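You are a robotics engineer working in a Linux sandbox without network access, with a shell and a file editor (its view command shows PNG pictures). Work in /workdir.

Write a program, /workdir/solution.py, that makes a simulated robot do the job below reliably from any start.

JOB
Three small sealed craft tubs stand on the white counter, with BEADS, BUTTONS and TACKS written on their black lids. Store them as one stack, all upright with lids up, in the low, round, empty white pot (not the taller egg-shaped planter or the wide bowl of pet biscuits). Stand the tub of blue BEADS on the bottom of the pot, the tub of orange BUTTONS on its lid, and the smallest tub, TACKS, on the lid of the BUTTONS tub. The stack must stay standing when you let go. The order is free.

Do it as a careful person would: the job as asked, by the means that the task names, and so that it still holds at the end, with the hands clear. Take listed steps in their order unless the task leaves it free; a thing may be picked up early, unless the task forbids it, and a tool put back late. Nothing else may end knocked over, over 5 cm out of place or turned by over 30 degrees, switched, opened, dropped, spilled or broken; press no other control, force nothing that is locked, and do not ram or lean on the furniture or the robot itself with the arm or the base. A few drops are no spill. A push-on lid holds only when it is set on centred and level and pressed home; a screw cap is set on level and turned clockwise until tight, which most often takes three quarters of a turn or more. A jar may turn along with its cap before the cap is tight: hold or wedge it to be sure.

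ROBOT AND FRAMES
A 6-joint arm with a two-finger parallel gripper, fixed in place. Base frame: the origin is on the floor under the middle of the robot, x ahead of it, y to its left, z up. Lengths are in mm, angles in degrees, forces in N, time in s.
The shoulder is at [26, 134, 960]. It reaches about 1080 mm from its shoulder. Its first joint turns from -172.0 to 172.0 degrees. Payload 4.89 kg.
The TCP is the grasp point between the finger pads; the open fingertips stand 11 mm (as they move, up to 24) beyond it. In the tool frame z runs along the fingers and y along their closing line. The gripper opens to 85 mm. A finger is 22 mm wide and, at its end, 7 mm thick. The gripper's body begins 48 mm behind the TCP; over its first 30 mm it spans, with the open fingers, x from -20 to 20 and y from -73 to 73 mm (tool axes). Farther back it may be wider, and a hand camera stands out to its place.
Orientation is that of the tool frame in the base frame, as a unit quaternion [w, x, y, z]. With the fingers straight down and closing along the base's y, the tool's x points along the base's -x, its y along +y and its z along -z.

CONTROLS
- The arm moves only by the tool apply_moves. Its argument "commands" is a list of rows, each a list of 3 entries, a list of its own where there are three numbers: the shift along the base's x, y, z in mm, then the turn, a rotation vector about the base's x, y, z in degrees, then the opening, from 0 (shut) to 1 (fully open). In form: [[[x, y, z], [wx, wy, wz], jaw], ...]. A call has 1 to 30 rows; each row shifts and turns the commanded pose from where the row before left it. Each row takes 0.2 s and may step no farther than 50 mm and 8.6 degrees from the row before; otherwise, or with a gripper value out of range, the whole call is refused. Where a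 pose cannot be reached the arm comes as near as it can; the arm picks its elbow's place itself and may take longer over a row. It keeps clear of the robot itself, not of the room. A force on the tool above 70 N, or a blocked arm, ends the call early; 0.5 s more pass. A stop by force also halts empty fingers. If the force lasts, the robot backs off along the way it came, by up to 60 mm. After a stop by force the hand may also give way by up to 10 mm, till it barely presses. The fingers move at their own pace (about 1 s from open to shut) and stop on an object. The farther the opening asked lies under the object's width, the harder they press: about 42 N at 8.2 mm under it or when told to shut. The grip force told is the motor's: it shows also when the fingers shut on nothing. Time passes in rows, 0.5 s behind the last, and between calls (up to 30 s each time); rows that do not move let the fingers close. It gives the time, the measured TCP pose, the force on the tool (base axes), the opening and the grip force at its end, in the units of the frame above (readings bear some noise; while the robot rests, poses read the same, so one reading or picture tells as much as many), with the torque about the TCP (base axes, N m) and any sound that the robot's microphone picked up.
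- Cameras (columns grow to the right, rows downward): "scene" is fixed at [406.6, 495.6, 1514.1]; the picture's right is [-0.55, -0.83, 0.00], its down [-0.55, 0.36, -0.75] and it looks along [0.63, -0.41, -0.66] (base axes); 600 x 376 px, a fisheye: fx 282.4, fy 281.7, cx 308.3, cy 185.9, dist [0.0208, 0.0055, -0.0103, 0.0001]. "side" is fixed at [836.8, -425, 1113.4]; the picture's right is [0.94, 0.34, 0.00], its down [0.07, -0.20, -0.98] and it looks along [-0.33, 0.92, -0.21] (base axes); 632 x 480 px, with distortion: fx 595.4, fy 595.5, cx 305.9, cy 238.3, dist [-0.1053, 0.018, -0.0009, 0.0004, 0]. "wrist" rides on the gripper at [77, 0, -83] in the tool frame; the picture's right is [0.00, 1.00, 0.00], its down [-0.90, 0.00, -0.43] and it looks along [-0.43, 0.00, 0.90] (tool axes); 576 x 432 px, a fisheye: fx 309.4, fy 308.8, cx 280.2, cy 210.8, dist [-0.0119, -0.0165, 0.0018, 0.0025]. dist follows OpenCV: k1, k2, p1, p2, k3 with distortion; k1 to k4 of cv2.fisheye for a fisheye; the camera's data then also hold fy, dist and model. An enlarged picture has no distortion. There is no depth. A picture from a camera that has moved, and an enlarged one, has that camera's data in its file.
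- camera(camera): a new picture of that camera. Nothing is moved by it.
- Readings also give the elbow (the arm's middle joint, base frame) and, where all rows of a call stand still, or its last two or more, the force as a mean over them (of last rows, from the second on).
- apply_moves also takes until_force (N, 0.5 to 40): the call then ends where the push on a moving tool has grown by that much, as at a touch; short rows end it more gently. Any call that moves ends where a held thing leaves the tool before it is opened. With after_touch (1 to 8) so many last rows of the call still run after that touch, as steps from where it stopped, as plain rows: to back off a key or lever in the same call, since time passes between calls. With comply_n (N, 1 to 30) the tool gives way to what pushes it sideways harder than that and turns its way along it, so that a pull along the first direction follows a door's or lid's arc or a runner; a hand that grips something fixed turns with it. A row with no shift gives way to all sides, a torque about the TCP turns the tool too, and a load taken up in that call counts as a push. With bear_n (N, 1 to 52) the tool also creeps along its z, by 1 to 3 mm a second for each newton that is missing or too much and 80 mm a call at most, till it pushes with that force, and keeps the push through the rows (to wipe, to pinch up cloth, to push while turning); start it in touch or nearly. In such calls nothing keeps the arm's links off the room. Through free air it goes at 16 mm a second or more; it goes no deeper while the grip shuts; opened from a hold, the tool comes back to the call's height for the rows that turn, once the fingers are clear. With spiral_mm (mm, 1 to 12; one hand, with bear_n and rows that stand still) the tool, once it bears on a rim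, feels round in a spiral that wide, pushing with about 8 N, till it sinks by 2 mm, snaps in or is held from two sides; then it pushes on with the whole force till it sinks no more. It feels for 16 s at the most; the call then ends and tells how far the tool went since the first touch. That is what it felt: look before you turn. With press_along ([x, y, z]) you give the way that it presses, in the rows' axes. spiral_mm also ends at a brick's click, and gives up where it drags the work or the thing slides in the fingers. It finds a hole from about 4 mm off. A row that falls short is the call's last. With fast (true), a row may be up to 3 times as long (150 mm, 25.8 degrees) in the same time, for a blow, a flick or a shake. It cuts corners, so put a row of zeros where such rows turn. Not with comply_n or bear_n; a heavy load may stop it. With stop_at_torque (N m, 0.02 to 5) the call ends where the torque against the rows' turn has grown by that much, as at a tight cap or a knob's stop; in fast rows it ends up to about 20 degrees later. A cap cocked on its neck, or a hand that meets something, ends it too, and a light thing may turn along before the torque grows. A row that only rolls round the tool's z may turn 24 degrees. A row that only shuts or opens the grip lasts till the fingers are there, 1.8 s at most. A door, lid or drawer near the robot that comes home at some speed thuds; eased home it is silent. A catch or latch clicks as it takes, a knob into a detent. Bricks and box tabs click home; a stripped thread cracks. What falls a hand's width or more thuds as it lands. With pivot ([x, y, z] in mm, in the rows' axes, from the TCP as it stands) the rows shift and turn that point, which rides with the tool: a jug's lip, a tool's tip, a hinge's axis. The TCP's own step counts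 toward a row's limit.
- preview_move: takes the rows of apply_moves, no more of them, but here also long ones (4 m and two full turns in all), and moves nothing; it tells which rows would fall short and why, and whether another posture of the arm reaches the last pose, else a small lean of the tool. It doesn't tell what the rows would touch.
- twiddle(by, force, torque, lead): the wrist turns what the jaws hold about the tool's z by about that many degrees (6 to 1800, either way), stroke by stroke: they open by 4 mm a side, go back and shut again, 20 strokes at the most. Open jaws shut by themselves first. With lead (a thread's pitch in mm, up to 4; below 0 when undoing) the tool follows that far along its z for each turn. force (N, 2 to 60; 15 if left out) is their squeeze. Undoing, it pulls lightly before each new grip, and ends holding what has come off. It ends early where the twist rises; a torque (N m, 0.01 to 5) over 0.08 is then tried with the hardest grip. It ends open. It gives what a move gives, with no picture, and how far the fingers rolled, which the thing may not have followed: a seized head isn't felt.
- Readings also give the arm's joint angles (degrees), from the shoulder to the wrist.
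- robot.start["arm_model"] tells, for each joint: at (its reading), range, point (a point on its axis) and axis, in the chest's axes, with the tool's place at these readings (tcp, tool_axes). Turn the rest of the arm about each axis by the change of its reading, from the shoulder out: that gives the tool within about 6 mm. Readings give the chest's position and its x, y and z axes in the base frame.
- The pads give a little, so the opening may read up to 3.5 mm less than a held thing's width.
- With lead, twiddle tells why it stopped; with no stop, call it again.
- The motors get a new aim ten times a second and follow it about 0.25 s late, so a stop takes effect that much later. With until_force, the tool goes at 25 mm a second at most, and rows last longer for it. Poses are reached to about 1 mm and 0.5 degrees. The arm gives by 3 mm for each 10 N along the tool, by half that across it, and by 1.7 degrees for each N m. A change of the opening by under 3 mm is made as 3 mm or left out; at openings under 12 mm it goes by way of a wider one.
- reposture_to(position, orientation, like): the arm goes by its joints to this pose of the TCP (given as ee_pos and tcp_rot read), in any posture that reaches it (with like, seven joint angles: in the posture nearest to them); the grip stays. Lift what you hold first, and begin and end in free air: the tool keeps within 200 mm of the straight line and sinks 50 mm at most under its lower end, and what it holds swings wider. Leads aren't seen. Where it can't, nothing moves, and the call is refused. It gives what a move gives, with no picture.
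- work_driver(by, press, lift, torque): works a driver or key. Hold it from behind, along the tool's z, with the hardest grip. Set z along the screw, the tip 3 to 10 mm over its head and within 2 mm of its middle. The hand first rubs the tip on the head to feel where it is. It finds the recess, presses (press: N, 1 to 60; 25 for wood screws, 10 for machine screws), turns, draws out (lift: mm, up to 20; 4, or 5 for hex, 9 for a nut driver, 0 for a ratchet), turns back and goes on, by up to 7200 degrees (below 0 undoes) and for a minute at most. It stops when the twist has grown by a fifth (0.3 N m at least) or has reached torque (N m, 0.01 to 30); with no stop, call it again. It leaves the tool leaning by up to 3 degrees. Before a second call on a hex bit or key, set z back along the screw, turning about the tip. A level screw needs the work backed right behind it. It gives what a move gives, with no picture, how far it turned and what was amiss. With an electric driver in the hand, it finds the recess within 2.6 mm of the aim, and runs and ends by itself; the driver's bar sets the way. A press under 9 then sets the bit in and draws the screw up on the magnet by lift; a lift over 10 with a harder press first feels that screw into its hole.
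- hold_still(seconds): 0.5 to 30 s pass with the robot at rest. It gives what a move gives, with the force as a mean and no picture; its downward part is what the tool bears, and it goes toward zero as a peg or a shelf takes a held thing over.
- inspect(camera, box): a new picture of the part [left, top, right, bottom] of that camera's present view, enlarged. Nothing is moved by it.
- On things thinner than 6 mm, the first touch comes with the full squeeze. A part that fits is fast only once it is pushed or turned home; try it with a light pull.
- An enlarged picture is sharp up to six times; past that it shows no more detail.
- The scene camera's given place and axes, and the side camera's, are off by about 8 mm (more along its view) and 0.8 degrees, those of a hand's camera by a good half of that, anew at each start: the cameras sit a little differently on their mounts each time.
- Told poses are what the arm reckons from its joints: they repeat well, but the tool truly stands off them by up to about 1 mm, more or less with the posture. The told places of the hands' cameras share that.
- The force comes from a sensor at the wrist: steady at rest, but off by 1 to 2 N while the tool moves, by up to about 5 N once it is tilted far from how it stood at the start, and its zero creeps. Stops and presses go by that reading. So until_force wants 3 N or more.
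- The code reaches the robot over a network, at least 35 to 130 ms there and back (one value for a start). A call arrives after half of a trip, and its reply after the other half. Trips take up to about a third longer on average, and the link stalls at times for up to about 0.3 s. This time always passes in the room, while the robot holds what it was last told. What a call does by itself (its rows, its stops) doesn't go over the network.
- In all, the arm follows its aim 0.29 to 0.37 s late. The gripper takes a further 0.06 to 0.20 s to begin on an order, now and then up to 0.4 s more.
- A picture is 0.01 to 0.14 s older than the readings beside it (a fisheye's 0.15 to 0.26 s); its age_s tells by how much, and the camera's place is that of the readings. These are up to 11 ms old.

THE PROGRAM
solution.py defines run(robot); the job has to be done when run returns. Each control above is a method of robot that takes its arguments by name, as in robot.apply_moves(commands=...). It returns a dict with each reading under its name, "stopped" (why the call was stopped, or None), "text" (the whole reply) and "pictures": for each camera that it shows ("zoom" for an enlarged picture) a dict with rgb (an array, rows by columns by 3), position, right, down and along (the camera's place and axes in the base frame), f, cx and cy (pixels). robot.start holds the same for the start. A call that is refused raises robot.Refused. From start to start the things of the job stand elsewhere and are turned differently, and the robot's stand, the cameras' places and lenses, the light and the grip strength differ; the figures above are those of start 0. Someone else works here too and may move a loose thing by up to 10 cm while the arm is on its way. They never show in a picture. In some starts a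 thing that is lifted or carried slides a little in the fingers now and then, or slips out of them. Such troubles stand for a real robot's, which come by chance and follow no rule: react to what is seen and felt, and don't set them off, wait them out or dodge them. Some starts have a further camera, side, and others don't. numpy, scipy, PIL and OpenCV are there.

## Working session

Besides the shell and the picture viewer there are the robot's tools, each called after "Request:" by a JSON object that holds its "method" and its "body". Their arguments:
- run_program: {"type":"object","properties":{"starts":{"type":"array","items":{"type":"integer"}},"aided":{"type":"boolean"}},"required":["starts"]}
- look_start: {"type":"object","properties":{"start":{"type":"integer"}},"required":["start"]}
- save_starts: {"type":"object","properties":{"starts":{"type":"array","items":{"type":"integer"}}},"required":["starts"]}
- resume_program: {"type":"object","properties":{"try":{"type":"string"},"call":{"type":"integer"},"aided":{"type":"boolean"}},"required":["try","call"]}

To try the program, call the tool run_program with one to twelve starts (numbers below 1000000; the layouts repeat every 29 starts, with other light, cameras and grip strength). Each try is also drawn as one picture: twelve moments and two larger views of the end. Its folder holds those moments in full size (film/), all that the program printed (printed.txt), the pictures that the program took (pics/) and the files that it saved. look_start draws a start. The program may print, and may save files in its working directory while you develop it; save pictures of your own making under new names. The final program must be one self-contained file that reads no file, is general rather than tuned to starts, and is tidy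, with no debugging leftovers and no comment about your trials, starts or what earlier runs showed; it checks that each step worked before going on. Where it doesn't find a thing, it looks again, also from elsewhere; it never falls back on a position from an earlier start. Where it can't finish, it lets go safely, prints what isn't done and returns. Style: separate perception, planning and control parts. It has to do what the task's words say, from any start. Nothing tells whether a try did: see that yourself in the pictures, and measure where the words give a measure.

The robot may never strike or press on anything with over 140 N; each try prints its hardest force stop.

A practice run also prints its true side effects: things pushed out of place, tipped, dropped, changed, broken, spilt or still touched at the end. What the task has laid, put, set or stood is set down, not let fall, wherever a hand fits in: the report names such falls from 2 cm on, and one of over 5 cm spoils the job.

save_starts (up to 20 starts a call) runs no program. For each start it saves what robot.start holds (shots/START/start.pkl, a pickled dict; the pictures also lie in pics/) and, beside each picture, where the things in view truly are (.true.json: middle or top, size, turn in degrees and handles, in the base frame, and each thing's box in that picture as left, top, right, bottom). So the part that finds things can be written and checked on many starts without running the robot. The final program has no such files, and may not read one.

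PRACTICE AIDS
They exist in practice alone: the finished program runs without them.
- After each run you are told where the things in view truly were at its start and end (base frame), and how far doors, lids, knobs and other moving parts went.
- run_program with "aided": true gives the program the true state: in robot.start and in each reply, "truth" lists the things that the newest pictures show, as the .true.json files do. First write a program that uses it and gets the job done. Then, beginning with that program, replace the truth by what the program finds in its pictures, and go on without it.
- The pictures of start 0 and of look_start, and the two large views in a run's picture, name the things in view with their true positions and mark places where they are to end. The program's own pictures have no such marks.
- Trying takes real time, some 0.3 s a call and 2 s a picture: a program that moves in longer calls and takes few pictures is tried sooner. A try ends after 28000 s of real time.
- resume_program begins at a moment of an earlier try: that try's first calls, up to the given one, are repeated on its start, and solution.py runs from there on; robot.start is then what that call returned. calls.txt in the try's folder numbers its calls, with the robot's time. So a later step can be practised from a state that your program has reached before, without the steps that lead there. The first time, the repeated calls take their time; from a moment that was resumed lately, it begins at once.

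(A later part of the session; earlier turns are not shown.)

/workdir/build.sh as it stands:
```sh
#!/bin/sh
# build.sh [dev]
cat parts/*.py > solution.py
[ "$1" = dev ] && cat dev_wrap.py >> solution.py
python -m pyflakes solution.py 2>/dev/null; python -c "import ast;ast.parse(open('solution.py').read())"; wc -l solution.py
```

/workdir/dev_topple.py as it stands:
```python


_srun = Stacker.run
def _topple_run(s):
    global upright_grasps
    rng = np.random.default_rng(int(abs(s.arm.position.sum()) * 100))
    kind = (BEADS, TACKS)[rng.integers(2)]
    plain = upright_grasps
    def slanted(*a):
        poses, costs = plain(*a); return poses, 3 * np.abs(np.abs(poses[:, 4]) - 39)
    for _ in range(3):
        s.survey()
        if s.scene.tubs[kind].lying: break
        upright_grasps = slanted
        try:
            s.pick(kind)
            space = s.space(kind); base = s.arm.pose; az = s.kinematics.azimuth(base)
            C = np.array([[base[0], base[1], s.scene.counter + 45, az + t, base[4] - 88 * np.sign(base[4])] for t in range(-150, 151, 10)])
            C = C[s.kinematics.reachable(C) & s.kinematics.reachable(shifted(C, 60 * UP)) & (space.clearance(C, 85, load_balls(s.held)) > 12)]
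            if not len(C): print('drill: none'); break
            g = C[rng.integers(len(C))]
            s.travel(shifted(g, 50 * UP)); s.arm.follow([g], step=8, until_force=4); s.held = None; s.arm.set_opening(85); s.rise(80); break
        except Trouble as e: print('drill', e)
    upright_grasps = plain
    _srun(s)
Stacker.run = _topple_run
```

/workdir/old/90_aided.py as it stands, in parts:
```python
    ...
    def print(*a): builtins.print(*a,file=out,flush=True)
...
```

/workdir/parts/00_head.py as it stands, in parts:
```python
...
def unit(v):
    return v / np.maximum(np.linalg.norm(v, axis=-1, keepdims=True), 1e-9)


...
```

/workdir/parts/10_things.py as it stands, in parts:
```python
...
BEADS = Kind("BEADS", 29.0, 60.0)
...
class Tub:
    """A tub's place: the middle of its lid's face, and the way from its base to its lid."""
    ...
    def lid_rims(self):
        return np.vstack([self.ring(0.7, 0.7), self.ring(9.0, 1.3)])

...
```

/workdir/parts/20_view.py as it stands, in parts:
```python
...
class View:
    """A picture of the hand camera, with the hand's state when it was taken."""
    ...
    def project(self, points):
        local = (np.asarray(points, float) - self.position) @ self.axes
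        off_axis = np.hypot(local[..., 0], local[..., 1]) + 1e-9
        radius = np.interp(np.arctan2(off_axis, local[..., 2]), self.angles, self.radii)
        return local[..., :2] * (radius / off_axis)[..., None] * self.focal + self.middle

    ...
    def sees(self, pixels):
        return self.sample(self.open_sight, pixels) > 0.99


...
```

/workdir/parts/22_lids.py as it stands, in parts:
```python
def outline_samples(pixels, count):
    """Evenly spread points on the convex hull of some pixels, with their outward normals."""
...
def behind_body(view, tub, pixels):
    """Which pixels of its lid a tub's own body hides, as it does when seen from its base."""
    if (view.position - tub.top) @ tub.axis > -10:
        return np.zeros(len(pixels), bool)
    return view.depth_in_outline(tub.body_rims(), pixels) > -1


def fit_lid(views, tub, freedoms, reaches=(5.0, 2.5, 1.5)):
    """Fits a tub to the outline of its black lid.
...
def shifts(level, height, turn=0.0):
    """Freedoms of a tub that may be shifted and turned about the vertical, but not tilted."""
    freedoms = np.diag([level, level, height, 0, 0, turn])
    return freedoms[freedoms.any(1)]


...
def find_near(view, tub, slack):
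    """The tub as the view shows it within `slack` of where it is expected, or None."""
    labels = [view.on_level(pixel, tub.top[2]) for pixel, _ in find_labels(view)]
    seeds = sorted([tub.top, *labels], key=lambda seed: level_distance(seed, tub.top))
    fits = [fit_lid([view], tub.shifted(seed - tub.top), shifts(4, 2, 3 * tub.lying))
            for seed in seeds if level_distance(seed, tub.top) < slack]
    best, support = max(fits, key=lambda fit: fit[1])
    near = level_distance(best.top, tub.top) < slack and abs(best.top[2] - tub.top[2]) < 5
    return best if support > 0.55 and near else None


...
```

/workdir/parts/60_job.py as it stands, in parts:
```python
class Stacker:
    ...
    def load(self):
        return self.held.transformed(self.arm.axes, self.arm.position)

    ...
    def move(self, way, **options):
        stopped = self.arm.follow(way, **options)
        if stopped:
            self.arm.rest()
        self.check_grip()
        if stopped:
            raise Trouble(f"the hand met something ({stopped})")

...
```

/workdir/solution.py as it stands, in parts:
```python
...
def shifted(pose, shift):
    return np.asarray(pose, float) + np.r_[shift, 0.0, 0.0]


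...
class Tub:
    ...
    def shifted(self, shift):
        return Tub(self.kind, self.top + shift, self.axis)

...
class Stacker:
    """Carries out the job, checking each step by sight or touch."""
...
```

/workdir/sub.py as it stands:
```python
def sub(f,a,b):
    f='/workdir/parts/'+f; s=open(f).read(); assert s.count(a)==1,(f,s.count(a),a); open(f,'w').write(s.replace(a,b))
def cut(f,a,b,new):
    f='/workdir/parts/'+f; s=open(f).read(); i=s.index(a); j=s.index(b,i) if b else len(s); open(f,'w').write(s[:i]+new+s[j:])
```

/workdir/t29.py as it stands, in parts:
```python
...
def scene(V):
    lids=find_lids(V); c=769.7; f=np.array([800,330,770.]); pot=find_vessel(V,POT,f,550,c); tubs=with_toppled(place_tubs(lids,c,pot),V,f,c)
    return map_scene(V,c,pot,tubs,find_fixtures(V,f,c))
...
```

```bash
cd /workdir; grep -v "find_vessel\|find_roll\|place_tubs\|find_lids\|!! store\|store (\|plan_placing" runs/021_start108/detail.txt | awk '!/plan_grasp/ || prev ~ /pick/ {print} {prev=$0}' | cut -c1-150 | head -64
```

```text
  86.0 survey ()
 133.1    calibrate_mount -> [ 4.5 -3.9 10.5 -0.1 -0.1  0.3]
 133.1    counter_height -> 769.78
 133.1    find_lying -> BEA[952.3 281.  796.7]ax[0.4, -0.92, 0.0]
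 133.1 pick (BEADS)
 133.1    plan_grasp -> ([940.3 308.4 799.7  23.7   6. ], 70.00, 37.30)
 155.5  look12 [937.  307.8 899.4  23.7   5.6] w 70.5 F [0.0, 0.9, 0.8] bea[939. 307. 798.]t90 but[799. 222. 795.] tac[985. 144. 790.]
 155.5    find_near -> BEA[951.5 281.9 797.9]ax[0.39, -0.92, 0.0]
 158.6  look13 [939.7 309.3 836.   23.8   6.1] w 70.5 F [0.3, 0.9, 0.8] bea[939. 307. 798.]t90 but[799. 222. 795.] tac[985. 144. 790.]
 158.6    find_near -> BEA[952.4 281.9 797. ]ax[0.39, -0.92, 0.0]
 166.9  look14 [941.  309.9 829.7  23.4   6.1] w 59.9 F [-0.1, 0.7, -1.1] bea[939. 308. 828.]t90 but[799. 222. 795.] tac[985. 144. 790.]
 166.9    fit_held -> None
 166.9 park ()
 166.9    plan_parking -> [893.4 345.6 769.8]
 172.9  look15 [893.1 344.2 871.1 -57.6  -0.1] w 59.9 F [-0.1, 0.0, -0.8] bea[892. 346. 865.]t90 but[799. 222. 795.] tac[985. 144. 790.]
 172.9    fit_held -> None
 172.9 set_down ([893.4 345.6 769.8])
 181.6  look16 [893.1 345.2 801.1 -57.6  -0.1] w 59.9 F [0.0, 0.9, 0.6] bea[891. 349. 798.]t90 but[799. 222. 795.] tac[985. 144. 790.]
 181.6    fit_held -> None
 191.3  look17 [893.  345.7 890.8 -57.6   0. ] w 85.3 F [-0.1, 0.5, 0.2] bea[891. 349. 798.]t90 but[799. 222. 795.] tac[985. 144. 790.]
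 191.3    find_near -> BEA[867.4 334.3 798.6]ax[-0.84, -0.54, -0.0]
 191.3 pick (BEADS)
 191.3    plan_grasp -> ([ 874.1  338.6  801.6 -147.4  -39. ], 78.00, 27.12)
 199.2  look18 [ 874.3  338.4  902.  -147.4  -39.1] w 78.0 F [1.2, 2.0, 0.4] bea[891. 349. 798.]t90 but[799. 222. 795.] tac[985. 144. 790.] gla[512. 4
 199.2    find_near -> BEA[865.7 332.5 798.5]ax[-0.84, -0.53, -0.0]
 202.5  look19 [ 871.7  336.7  836.1 -147.4  -38.7] w 78.0 F [1.0, 1.5, 0.3] bea[891. 349. 798.]t90 but[799. 222. 795.] tac[985. 144. 790.] gla[512. 4
 202.5    find_near -> None
 202.5 !! pick Trouble('BEADS is not where it was') [ 871.7  336.7  836.1 -147.4  -38.7] 78.0
 202.5 survey ()
 236.2    find_lying -> BEA[865.9 334.  797.6]ax[-0.85, -0.53, 0.0]
 236.2 pick (BEADS)
 236.2    plan_grasp -> ([ 872.6  338.2  800.6 -147.7    0. ], 78.00, 49.54)
 262.1  look27 [ 873.6  339.2  900.5 -147.7    0.1] w 78.0 F [-0.2, 0.6, 1.0] bea[891. 349. 798.]t90 but[799. 222. 795.] tac[985. 144. 790.] gla[512. 
 262.1    find_near -> BEA[866.1 332.9 798. ]ax[-0.85, -0.53, 0.0]
 265.2  look28 [ 872.5  337.9  836.6 -147.7    0.3] w 78.0 F [0.0, 0.6, 0.2] bea[891. 349. 798.]t90 but[799. 222. 795.] tac[985. 144. 790.] gla[512. 4
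 265.2    find_near -> BEA[866.8 333.1 798.3]ax[-0.85, -0.52, 0.0]
 273.4  look29 [ 874.3  337.1  831.  -147.7   -0.3] w 57.5 F [0.1, 1.2, -0.8] bea[891. 348. 827.]t90 but[799. 222. 795.] tac[985. 144. 790.] gla[512. 
 273.4    fit_held -> BEA[869.1 333.1 825.9]ax[-0.85, -0.52, 0.0]
 273.4 park ()
 273.4    plan_parking -> [814.4 365.9 769.8]
 280.8  look30 [ 800.1  346.1  872.8 -124.1   -0.2] w 57.5 F [0.4, 0.5, -0.5] bea[811. 363. 869.]t90 but[799. 222. 795.] tac[985. 144. 790.] gla[512. 
 280.8    fit_held -> BEA[796.8 342.1 869.3]ax[-0.57, -0.82, 0.0]
 280.8 set_down ([814.4 365.9 769.8])
 289.4  look31 [ 800.4  345.2  801.1 -124.1   -0.5] w 57.5 F [0.4, 0.8, 0.3] bea[812. 362. 798.]t90 but[799. 222. 795.] tac[985. 144. 790.] gla[512. 4
 289.4    fit_held -> BEA[797.  341.4 797.6]ax[-0.57, -0.82, -0.0]
 299.2  look32 [ 800.1  344.9  890.7 -124.1   -0.6] w 85.3 F [-0.2, 0.6, 0.4] bea[812. 362. 798.]t90 but[799. 222. 795.] tac[985. 144. 790.] gla[512. 
 299.2    find_near -> BEA[796.5 337.3 798.5]ax[-0.56, -0.83, -0.0]
 299.2 pick (BEADS)
 299.2    plan_grasp -> ([800.9 343.9 801.5  56.2  39. ], 78.00, 17.70)
 309.3  look33 [800.4 345.2 902.4  55.9  39.1] w 78.3 F [1.5, 2.5, 0.2] bea[812. 362. 798.]t90 but[799. 222. 795.] tac[985. 144. 790.] gla[512. 470. 8
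 309.3    find_near -> BEA[794.7 339.  797.8]ax[-0.55, -0.83, -0.0]
 312.5  look34 [799.  346.1 839.3  56.4  39. ] w 78.3 F [1.7, 2.8, 0.8] bea[812. 362. 798.]t90 but[799. 222. 795.] tac[985. 144. 790.] gla[512. 470. 8
 312.5    find_near -> BEA[794.3 338.8 798.6]ax[-0.56, -0.83, -0.0]
 321.0  look35 [798.3 345.  831.6  56.4  38.9] w 58.1 F [1.7, 2.3, -1.1] bea[811. 363. 827.]t90 but[799. 222. 795.] tac[985. 144. 790.] gla[512. 470. 
 321.0    fit_held -> BEA[793.5 340.4 827.9]ax[-0.56, -0.83, -0.0]
 321.0 park ()
 321.0    plan_parking -> [814.4 365.9 769.8]
 328.4  look36 [815.6 361.6 893.5 -54.4 -51. ] w 58.1 F [0.4, 2.7, -0.7] bea[813. 365. 872.] but[799. 222. 795.] tac[985. 144. 790.] gla[512. 470. 816
 328.4    fit_held -> BEA[815.1 365.7 900.6]
 328.4 set_down ([814.4 365.9 769.8])
 337.1  look37 [815.2 361.7 822.  -54.4 -51.3] w 58.1 F [0.9, 2.6, 0.6] bea[813. 365. 800.] but[799. 222. 795.] tac[985. 144. 790.] gla[512. 470. 816.
 337.1    fit_held -> BEA[814.9 365.4 829.3]
 346.9  look38 [815.5 361.3 912.1 -54.4 -51.6] w 85.3 F [0.7, 2.8, 0.3] bea[813. 365. 800.] but[799. 222. 795.] tac[985. 144. 790.] gla[512. 470. 816.
 346.9    find_near -> BEA[814.7 365.7 829.2]
```

```bash
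cd /workdir && cat > t31.py <<'E'
from t_lab import *
log=pickle.load(open('runs/021_start108/log.pkl','rb'))
def V(i): e=log[i]; return View(e['pic'],e['p'],e['R'],e['width'],e['mount'])
ims=[]
for i in (18,19):
    v=V(i); t=Tub(BEADS,np.array([865.7,332.5,798.5]),unit(np.array([-.84,-.53,0])))
    f,s=fit_lid([v],t,shifts(4,2,3)); print(f,s)
    im=v.rgb.astype(np.uint8)[:,:,::-1].copy(); im=cv2.resize(im,None,fx=2,fy=2)
    p,n=outline_samples(v.project(f.lid_rims()),64); seen=v.sees(p+3*n)&~behind_body(v,f,p)
    for q,k in zip(p,seen): cv2.circle(im,tuple((q*2).astype(int)),2,(0,255,0) if k else (0,0,255),-1)
    ims.append(im[100:760,276:876])
cv2.imwrite('pics/m.png',np.hstack(ims))
E
python t31.py
```

```text
Tub(kind=Kind(name='BEADS', radius=29.0, height=60.0), top=array([865.6, 332.4, 798.4]), axis=array([-0.8, -0.5,  0. ])) 0.972972972972973
Tub(kind=Kind(name='BEADS', radius=29.0, height=60.0), top=array([865. , 329.1, 786.7]), axis=array([-0.8, -0.6,  0. ])) 0.918918918918919
```

View /workdir/pics/m.png

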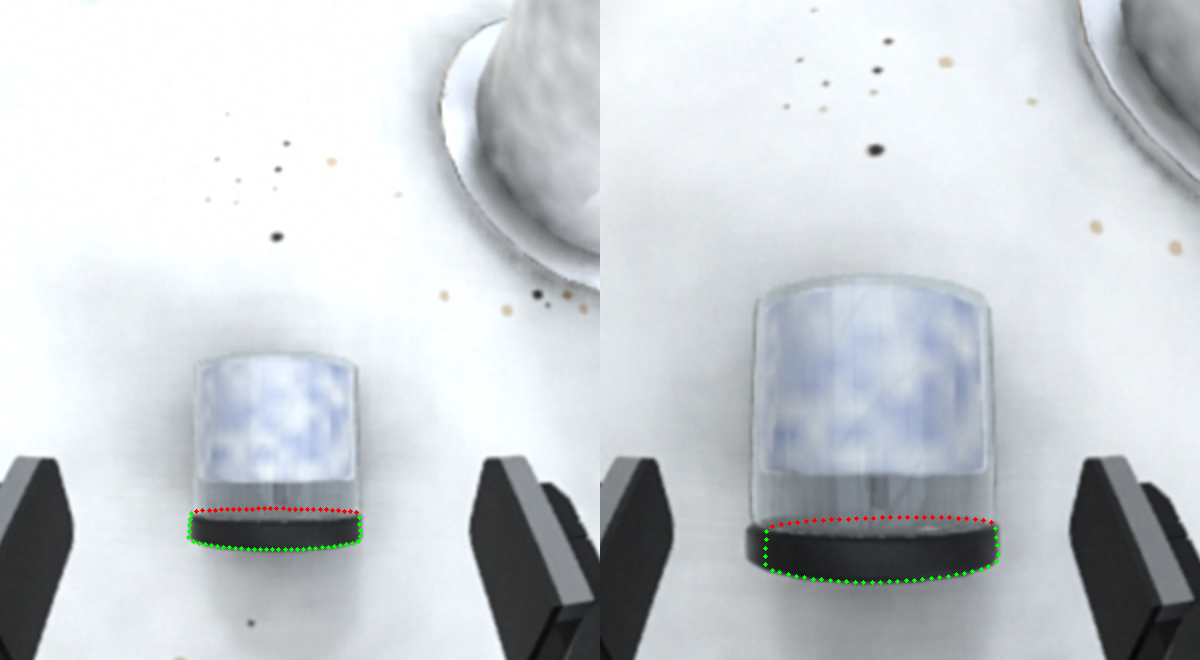

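```bash
cd /workdir && python - <<'E'
from sub import *
sub('22_lids.py','''    fits = [fit_lid([view], tub.shifted(seed - tub.top), shifts(4, 2, 3 * tub.lying))
''','''    freedoms = shifts(4, 0, 3) if tub.lying else shifts(4, 2)
    fits = [fit_lid([view], tub.shifted(seed - tub.top), freedoms)
''')
E
sed -i 's/shifts(4,2,3)/shifts(4,0,3)/' t31.py; python t31.py
cat > dev_endwise.py <<'E'


_cw = crosswise_grasps
_n = [0]
_pick0 = Stacker.pick
def _pick(self, kind):
    global crosswise_grasps
    if self.scene.tubs[kind].lying and _n[0] == 0 and int(abs(self.kinematics.base.sum()) * 10) % 3:
        _n[0] = 1
        crosswise_grasps = lambda t, a: (_cw(t, a)[0][:1] + [0, 0, -60, 0, 0], _cw(t, a)[1][:1])
        print('drill: endwise')
    try: return _pick0(self, kind)
    finally: crosswise_grasps = _cw
Stacker.pick = _pick
E
./build.sh && cat dev_topple.py dev_endwise.py dev_wrap.py >> solution.py; sed -i 's/kind = (BEADS, TACKS)\[rng.integers(2)\]/kind = STACK[rng.integers(3)]/' solution.py
```

```text
Tub(kind=Kind(name='BEADS', radius=29.0, height=60.0), top=array([865.6, 332.4, 798.5]), axis=array([-0.8, -0.5,  0. ])) 0.972972972972973
Tub(kind=Kind(name='BEADS', radius=29.0, height=60.0), top=array([865.9, 332. , 798.5]), axis=array([-0.8, -0.5,  0. ])) 0.8918918918918919
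1414 solution.py
```

Request:
{"method": "run_program", "body": {"starts": [58,60,62,65,70,77], "aided": true}}

```text
start 58: the program ran to its end; ended at 270 s after 184 calls; force stops 0; side effects: none; picture: runs/022_start58/film.png
truly, at the start (base frame, mm): bead pot middle [801.0, 503.0, 800.0], turned -114.0 degrees; glazed pot top [456.0, 436.0, 775.0], turned -145.0 degrees; button pot middle [626.0, 360.0, 795.0], turned 142.0 degrees; tack pot middle [747.0, 232.0, 790.0], turned 172.0 degrees; glazed pot middle [456.0, 436.0, 816.0], turned -145.0 degrees; yellow basket middle [453.0, 269.0, 657.0], turned -57.0 degrees; key fob middle [686.0, 156.0, 776.0], turned -65.0 degrees; litter bin lid middle [455.0, 279.0, 615.0], turned to -0.0 degrees (shut 0.0, open 80.0)
truly, at the end (base frame, mm): bead pot middle [457.0, 435.0, 805.0], turned -169.0 degrees; button pot middle [457.0, 435.0, 860.0], turned 156.0 degrees; tack pot middle [456.0, 436.0, 905.0], turned -163.0 degrees; glazed pot middle [456.0, 436.0, 816.0], turned -145.0 degrees; round planter middle [619.0, 548.0, 845.0], turned -45.0 degrees; pet biscuit middle [301.0, 661.0, 780.0], turned -45.0 degrees; speckled bowl middle [276.0, 686.0, 809.0], turned -45.0 degrees; pet biscuit middle [250.0, 661.0, 780.0], turned -135.0 degrees; pet biscuit middle [276.0, 686.0, 780.0], turned -45.0 degrees; pet biscuit middle [301.0, 711.0, 780.0], turned 45.0 degrees; cookie middle [512.0, 805.0, 839.0], turned -45.0 degrees; cookie middle [572.0, 795.0, 839.0], turned 55.0 degrees
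truly, parts that move: litter bin lid turns from 0 (shut) to 80 (open) degrees: -0 at the start, -0 to -0 on the way, -0 at the end; cookie box lid turns from 0 (shut) to 110 (open) degrees: -0 at the start, -0 to -0 on the way, -0 at the end; remote down button slides from 0 (shut) to 3 (open) mm: -0 at the start, -0 to -0 on the way, -0 at the end
drill: none
Trying again: BEADS slipped out of the fingers.
BEADS, BUTTONS and TACKS stand as one stack in the pot.

start 60: the program ran to its end; ended at 644 s after 403 calls; force stops 0; side effects: none; picture: runs/022_start60/film.png
truly, at the start (base frame, mm): bead pot middle [767.0, 329.0, 800.0], turned -160.0 degrees; glazed pot top [519.0, 361.0, 775.0], turned -59.0 degrees; button pot middle [677.0, 215.0, 795.0], turned 14.0 degrees; tack pot middle [993.0, 105.0, 790.0], turned -27.0 degrees; key fob middle [757.0, 85.0, 776.0], turned -65.0 degrees; bag of glass beads middle [884.0, 14.0, 820.0], turned -25.0 degrees
truly, at the end (base frame, mm): bead pot middle [520.0, 360.0, 805.0], turned 21.0 degrees; glazed pot top [519.0, 361.0, 775.0], turned -59.0 degrees; button pot middle [520.0, 359.0, 860.0], turned 38.0 degrees; tack pot middle [519.0, 359.0, 905.0], turned 4.0 degrees; glazed pot middle [519.0, 361.0, 816.0], turned -59.0 degrees; round planter middle [689.0, 478.0, 845.0], turned -45.0 degrees; pet biscuit middle [372.0, 590.0, 780.0], turned -45.0 degrees; speckled bowl middle [346.0, 615.0, 809.0], turned -45.0 degrees; pet biscuit middle [321.0, 590.0, 780.0], turned -135.0 degrees; pet biscuit middle [346.0, 615.0, 780.0], turned -45.0 degrees; pet biscuit middle [372.0, 641.0, 780.0], turned 45.0 degrees; cookie middle [582.0, 734.0, 839.0], turned -45.0 degrees
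truly, parts that move: cookie box lid turns from 0 (shut) to 110 (open) degrees: -0 at the start, -0 to -0 on the way, -0 at the end; litter bin lid turns from 0 (shut) to 80 (open) degrees: -0 at the start, -0 to -0 on the way, -0 at the end; cookie box lid turns from 0 (shut) to 110 (open) degrees: -0 at the start, -0 to -0 on the way, -0 at the end; cookie box lid turns from 0 (shut) to 110 (open) degrees: -0 at the start, -0 to -0 on the way, -0 at the end; litter bin clasp turns from 0 (shut) to 80 (open) degrees: -0 at the start, -0 to -0 on the way, -0 at the end
drill BEADS is not where it was
drill: none
Trying again: BEADS slipped out of the fingers.
Trying again: BEADS slipped out of the fingers.
Trying again: BEADS slipped out of the fingers.
Trying again: BUTTONS slipped out of the fingers.
Trying again: TACKS slipped out of the fingers.
BEADS, BUTTONS and TACKS stand as one stack in the pot.

start 62: the program ran to its end; ended at 338 s after 231 calls; force stops 0; side effects: none; picture: runs/022_start62/film.png
truly, at the start (base frame, mm): bead pot middle [654.0, 395.0, 800.0], turned 23.0 degrees; glazed pot top [513.0, 470.0, 775.0], turned -45.0 degrees; button pot middle [692.0, 220.0, 795.0], turned -50.0 degrees; tack pot middle [943.0, 445.0, 790.0], turned 110.0 degrees; glazed pot middle [513.0, 470.0, 816.0], turned -45.0 degrees; key fob middle [757.0, 156.0, 776.0], turned -65.0 degrees; round planter middle [689.0, 548.0, 845.0], turned -45.0 degrees
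truly, at the end (base frame, mm): bead pot middle [513.0, 470.0, 805.0], turned -34.0 degrees; button pot middle [513.0, 468.0, 860.0], turned 12.0 degrees; tack pot middle [512.0, 468.0, 905.0], turned 155.0 degrees; glazed pot middle [513.0, 470.0, 816.0], turned -45.0 degrees; round planter middle [689.0, 548.0, 845.0], turned -45.0 degrees; pet biscuit middle [372.0, 661.0, 780.0], turned -45.0 degrees; speckled bowl middle [346.0, 686.0, 809.0], turned -45.0 degrees; pet biscuit middle [321.0, 661.0, 780.0], turned -135.0 degrees; pet biscuit middle [346.0, 686.0, 780.0], turned -45.0 degrees; pet biscuit middle [372.0, 711.0, 780.0], turned 45.0 degrees; cookie middle [582.0, 805.0, 839.0], turned -45.0 degrees; cookie middle [642.0, 795.0, 839.0], turned 55.0 degrees; pet biscuit middle [321.0, 711.0, 780.0], turned 135.0 degrees; cookie box lid middle [647.0, 822.0, 877.0], turned to -0.0 degrees (shut 0.0, open 110.0); cookie middle [703.0, 786.0, 839.0], turned 155.0 degrees
truly, parts that move: cookie box lid turns from 0 (shut) to 110 (open) degrees: -0 at the start, -0 to -0 on the way, -0 at the end; remote down button slides from 0 (shut) to 3 (open) mm: -0 at the start, -0 to -0 on the way, -0 at the end; litter bin lid turns from 0 (shut) to 80 (open) degrees: -0 at the start, -0 to -0 on the way, -0 at the end; litter bin clasp turns from 0 (shut) to 80 (open) degrees: -0 at the start, -0 to -0 on the way, -0 at the end
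drill: none
Trying again: TACKS slipped out of the fingers.
BEADS, BUTTONS and TACKS stand as one stack in the pot.

start 65: the program ran to its end; ended at 590 s after 377 calls; force stops 0; side effects: none; picture: runs/022_start65/film.png
truly, at the start (base frame, mm): bead pot middle [733.0, 449.0, 800.0], turned 12.0 degrees; glazed pot top [448.0, 441.0, 775.0], turned 46.0 degrees; button pot middle [658.0, 256.0, 795.0], turned 71.0 degrees; tack pot middle [860.0, 382.0, 790.0], turned -16.0 degrees; glazed pot middle [448.0, 441.0, 816.0], turned 46.0 degrees; round planter middle [619.0, 548.0, 845.0], turned -45.0 degrees
truly, at the end (base frame, mm): bead pot middle [450.0, 440.0, 805.0], turned -94.0 degrees; button pot middle [449.0, 439.0, 860.0], turned -50.0 degrees; tack pot middle [449.0, 439.0, 905.0], turned 27.0 degrees; glazed pot middle [448.0, 441.0, 816.0], turned 46.0 degrees; round planter middle [619.0, 548.0, 845.0], turned -45.0 degrees; pet biscuit middle [301.0, 661.0, 780.0], turned -45.0 degrees; speckled bowl middle [276.0, 686.0, 809.0], turned -45.0 degrees; pet biscuit middle [250.0, 661.0, 780.0], turned -135.0 degrees; pet biscuit middle [276.0, 686.0, 780.0], turned -45.0 degrees; pet biscuit middle [301.0, 711.0, 780.0], turned 45.0 degrees; cookie middle [512.0, 805.0, 839.0], turned -45.0 degrees; cookie middle [572.0, 795.0, 839.0], turned 55.0 degrees; pet biscuit middle [250.0, 711.0, 780.0], turned 135.0 degrees
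truly, parts that move: cookie box lid turns from 0 (shut) to 110 (open) degrees: -0 at the start, -0 to -0 on the way, -0 at the end; litter bin lid turns from 0 (shut) to 80 (open) degrees: -0 at the start, -0 to -0 on the way, -0 at the end; litter bin clasp turns from 0 (shut) to 80 (open) degrees: -0 at the start, -0 to -0 on the way, -0 at the end
Trying again: BEADS slipped out of the fingers.
Trying again: BEADS slipped out of the fingers.
Trying again: the hand met something (stopped in row 1: the held thing left the tool; the commanded pose is now the measured one).
Trying again: BEADS slipped out of the fingers.
drill: endwise
Trying again: BUTTONS slipped out of the fingers.
Trying again: BUTTONS slipped out of the fingers.
BEADS, BUTTONS and TACKS stand as one stack in the pot.

start 70: the program ran to its end; ended at 519 s after 353 calls; force stops 0; side effects: none; picture: runs/022_start70/film.png
truly, at the start (base frame, mm): bead pot middle [843.0, 313.0, 800.0], turned 178.0 degrees; glazed pot top [563.0, 400.0, 775.0], turned -121.0 degrees; button pot middle [680.0, 267.0, 795.0], turned 134.0 degrees; tack pot middle [800.0, 212.0, 790.0], turned 4.0 degrees; pet biscuit middle [356.0, 625.0, 780.0], turned -135.0 degrees; speckled bowl middle [382.0, 651.0, 809.0], turned -45.0 degrees; pet biscuit middle [407.0, 625.0, 780.0], turned -45.0 degrees; glazed pot middle [563.0, 400.0, 816.0], turned -121.0 degrees; pet biscuit middle [382.0, 651.0, 780.0], turned -45.0 degrees; pet biscuit middle [357.0, 676.0, 780.0], turned 135.0 degrees; pet biscuit middle [407.0, 676.0, 780.0], turned 45.0 degrees
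truly, at the end (base frame, mm): bead pot middle [564.0, 398.0, 805.0], turned -154.0 degrees; glazed pot top [563.0, 400.0, 775.0], turned -121.0 degrees; button pot middle [563.0, 397.0, 860.0], turned 148.0 degrees; tack pot middle [563.0, 396.0, 905.0], turned 52.0 degrees; glazed pot middle [563.0, 400.0, 816.0], turned -121.0 degrees; round planter middle [725.0, 513.0, 845.0], turned -45.0 degrees; pet biscuit middle [407.0, 625.0, 780.0], turned -45.0 degrees; speckled bowl middle [382.0, 651.0, 809.0], turned -45.0 degrees; pet biscuit middle [356.0, 625.0, 780.0], turned -135.0 degrees; pet biscuit middle [382.0, 651.0, 780.0], turned -45.0 degrees; pet biscuit middle [407.0, 676.0, 780.0], turned 45.0 degrees; cookie middle [618.0, 769.0, 839.0], turned -45.0 degrees
truly, parts that move: cookie box lid turns from 0 (shut) to 110 (open) degrees: -0 at the start, -0 to -0 on the way, -0 at the end; litter bin lid turns from 0 (shut) to 80 (open) degrees: -0 at the start, -0 to -0 on the way, -0 at the end; litter bin clasp turns from 0 (shut) to 80 (open) degrees: -0 at the start, -0 to -0 on the way, -0 at the end
drill BEADS is not where it was
drill: endwise
Trying again: BEADS slipped out of the fingers.
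Trying again: TACKS slipped out of the fingers.
BEADS, BUTTONS and TACKS stand as one stack in the pot.

start 77: the program ran to its end; ended at 399 s after 272 calls; force stops 0; side effects: none; picture: runs/022_start77/film.png
truly, at the start (base frame, mm): bead pot middle [788.0, 413.0, 800.0], turned -170.0 degrees; glazed pot top [442.0, 470.0, 775.0], turned -45.0 degrees; button pot middle [688.0, 350.0, 795.0], turned 34.0 degrees; tack pot middle [904.0, 415.0, 790.0], turned -155.0 degrees; bag of glass beads middle [813.0, 85.0, 820.0], turned -25.0 degrees; key fob middle [686.0, 156.0, 776.0], turned -65.0 degrees
truly, at the end (base frame, mm): bead pot middle [444.0, 469.0, 805.0], turned -88.0 degrees; button pot middle [444.0, 469.0, 860.0], turned 64.0 degrees; tack pot middle [443.0, 469.0, 905.0], turned -130.0 degrees; glazed pot middle [442.0, 470.0, 816.0], turned -45.0 degrees; round planter middle [619.0, 548.0, 845.0], turned -45.0 degrees; pet biscuit middle [301.0, 661.0, 780.0], turned -45.0 degrees; speckled bowl middle [275.0, 686.0, 809.0], turned -45.0 degrees; pet biscuit middle [250.0, 661.0, 780.0], turned -135.0 degrees; pet biscuit middle [275.0, 686.0, 780.0], turned -45.0 degrees; pet biscuit middle [301.0, 711.0, 780.0], turned 45.0 degrees; cookie middle [511.0, 805.0, 839.0], turned -45.0 degrees; cookie middle [571.0, 795.0, 839.0], turned 55.0 degrees; cookie box lid middle [576.0, 823.0, 877.0], turned to -0.0 degrees (shut 0.0, open 110.0); pet biscuit middle [250.0, 711.0, 780.0], turned 135.0 degrees; cookie middle [632.0, 786.0, 839.0], turned 155.0 degrees; cookie box middle [576.0, 824.0, 849.0], turned -9.0 degrees
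truly, parts that move: cookie box lid turns from 0 (shut) to 110 (open) degrees: -0 at the start, -0 to -0 on the way, -0 at the end; cookie box lid turns from 0 (shut) to 110 (open) degrees: -0 at the start, -0 to -0 on the way, -0 at the end; cookie box lid turns from 0 (shut) to 110 (open) degrees: -0 at the start, -0 to -0 on the way, -0 at the end; litter bin lid turns from 0 (shut) to 80 (open) degrees: -0 at the start, -0 to -0 on the way, -0 at the end; remote down button slides from 0 (shut) to 3 (open) mm: -0 at the start, -0 to -0 on the way, -0 at the end
drill: endwise
Trying again: BUTTONS is not where it was.
BEADS, BUTTONS and TACKS stand as one stack in the pot.
```

```bash
cd /workdir; f() { grep -v "find_vessel\|find_roll\|place_tubs\|find_lids\|!! store\|store (\|plan_placing" $1 | awk '!/plan_grasp/ || prev ~ /pick/ {print} {prev=$0}' | cut -c1-175; }; f runs/022_start65/detail.txt | grep -B9 -A16 "hand met" | head -40; echo ......; f runs/022_start77/detail.txt | grep -B14 -A6 "!! "
```

```text
 177.1 pick (BEADS)
 177.1    plan_grasp -> ([731.9 448.6 833.  103.7   0. ], 78.00, 32.94)
 200.7  look31 [731.8 448.7 933.  103.8   0.1] w 78.0 F [-0.5, 0.2, 0.9] bea[733. 449. 800.] but[646. 245. 798.]t90 tac[860. 382. 790.] gla[448. 441. 816.]
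 200.7    find_near -> BEA[731.2 448.6 830. ]
 203.8  look32 [731.5 448.7 868.  103.8  -0.1] w 78.0 F [0.0, 0.2, 0.6] bea[733. 449. 800.] but[646. 245. 798.]t90 tac[860. 382. 790.] gla[448. 441. 816.]
 203.8    find_near -> BEA[731.  448.7 830.1]
 211.8  look33 [730.7 448.5 863.  103.8   0. ] w 0.0 F [0.1, 0.2, 0.1] bea[744. 450. 800.] but[646. 245. 798.]t90 tac[860. 382. 790.] gla[448. 441. 816.]
 211.8 !! pick Trouble('BEADS slipped out of the fingers') [730.7 448.5 863.  103.8   0. ] 0.0
 211.8 survey ()
 213.5 !! survey Trouble('the hand met something (stopped in row 1: the held thing left the tool; the commanded pose is now the measured one)') [731.  448.7 865.9 103.8   0. ]
 213.5 survey ()
 244.5    find_lying -> BUT[657.1 266.5 796.9]ax[0.47, 0.88, 0.0]
 244.5 pick (BEADS)
 244.5    plan_grasp -> ([743.1 449.4 832.6 -26.7  -6. ], 78.00, 24.69)
 263.4  look41 [743.4 450.2 932.5 -26.4  -5.9] w 78.0 F [-0.3, -0.2, 0.5] bea[744. 450. 800.] but[646. 245. 798.]t90 tac[860. 382. 790.] gla[448. 441. 816.]
 263.4    find_near -> BEA[743.9 450.2 830. ]
 266.3  look42 [743.8 450.  868.3 -26.9  -6.1] w 78.0 F [-0.2, -0.1, -0.2] bea[744. 450. 800.] but[646. 245. 798.]t90 tac[860. 382. 790.] gla[448. 441. 816.]
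 266.3    find_near -> BEA[744.  450.2 830.2]
 274.0 !! pick Trouble('BEADS slipped out of the fingers') [744.2 450.  863.3 -26.4  -6. ] 0.0
 274.0 survey ()
 304.4    find_lying -> BUT[657.  266.5 797. ]ax[0.47, 0.88, 0.0]
 304.4 pick (BEADS)
 304.4    plan_grasp -> ([743.1 449.2 832.8 153.3   0. ], 78.00, 37.48)
 324.1  look50 [743.3 449.3 932.7 153.1   0.1] w 78.4 F [0.4, 0.2, 0.9] bea[744. 450. 800.] but[646. 245. 798.]t90 tac[860. 382. 790.] gla[448. 441. 816.]
 324.1    find_near -> BEA[743.1 448.6 830.1]
 327.0  look51 [742.7 448.1 867.7 153.7   0.1] w 78.4 F [0.4, 0.5, 0.9] bea[744. 450. 800.] but[646. 245. 798.]t90 tac[860. 382. 790.] gla[448. 441. 816.]
......
 241.2    fit_held -> BEA[442.2 468.8 946.7]
 248.0  look38 [443.  468.9 851.3  50.9   0.6] w 56.5 F [0.2, -0.2, 0.0] bea[444. 470. 819.] but[688. 350. 795.] tac[904. 415. 790.] gla[442. 470. 816.]
 248.0    fit_held -> BEA[442.2 470.  847.9]
 248.0 set_down ([441.6 469.6 773.8])
 253.4  look39 [442.4 468.4 837.1  50.9   0.6] w 56.5 F [0.1, -0.2, 1.0] bea[443. 469. 805.] but[688. 350. 795.] tac[904. 415. 790.] gla[442. 470. 816.]
 253.4    fit_held -> BEA[441.9 469.4 834. ]
 262.3  look40 [441.7 468.  927.1  50.4   1. ] w 85.3 F [0.3, 0.2, -0.2] bea[444. 469. 805.] but[688. 350. 795.] tac[904. 415. 790.] gla[442. 470. 816.]
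 262.3    find_near -> BEA[442.2 469.2 834.3]
 262.3 pick (BUTTONS)
 262.3    plan_grasp -> ([687.2 350.1 813.3  29.2   0. ], 78.00, 54.74)
 270.4  look41 [688.  350.3 913.6  29.5  -0.3] w 78.3 F [-0.5, -0.1, 0.6] bea[444. 469. 805.] but[688. 350. 795.] tac[904. 415. 790.] gla[442. 470. 816.]
 270.4    find_near -> BUT[686.4 350.3 818.9]
 273.2  look42 [685.9 350.5 848.1  29.   -0.3] w 78.3 F [-0.1, -0.1, 0.8] bea[444. 469. 805.] but[713. 306. 795.] tac[904. 415. 790.] gla[442. 470. 816.]
 273.2    find_near -> None
 273.2 !! pick Trouble('BUTTONS is not where it was') [685.9 350.5 848.1  29.   -0.3] 78.3
 273.2 survey ()
 304.1 pick (BUTTONS)
 304.1    plan_grasp -> ([712.  305.7 813.5  25.1   0. ], 78.00, 60.00)
 318.7  look50 [712.9 305.2 914.5  25.3  -0.1] w 78.3 F [0.2, -0.3, 0.7] bea[444. 469. 805.] but[713. 306. 795.] tac[904. 415. 790.] gla[442. 470. 816.]
 318.7    find_near -> BUT[711.4 305.7 819. ]
 321.6  look51 [711.  305.8 847.5  25.3  -0.1] w 78.3 F [0.1, 0.0, 0.7] bea[444. 469. 805.] but[713. 306. 795.] tac[904. 415. 790.] gla[442. 470. 816.]
```

```bash
cd /workdir && python - <<'E'
from sub import *
sub('60_job.py','f"the hand met something ({stopped})"','f"a move was cut short ({stopped})"')
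E
./build.sh && cp solution.py old/solution_023.py && tail -5 solution.py && grep -c "DEV\|pickle\|truth" solution.py
```

```text
1414 solution.py
    except (Impasse, robot.Refused) as reason:
        stacker.withdraw()
        left = stacker.scene.to_do() if stacker.scene else STACK
        names = ", ".join(kind.name for kind in left or STACK)
        print(f"Not done, or not confirmed: stacking {names} in the pot ({reason}).")
0
```

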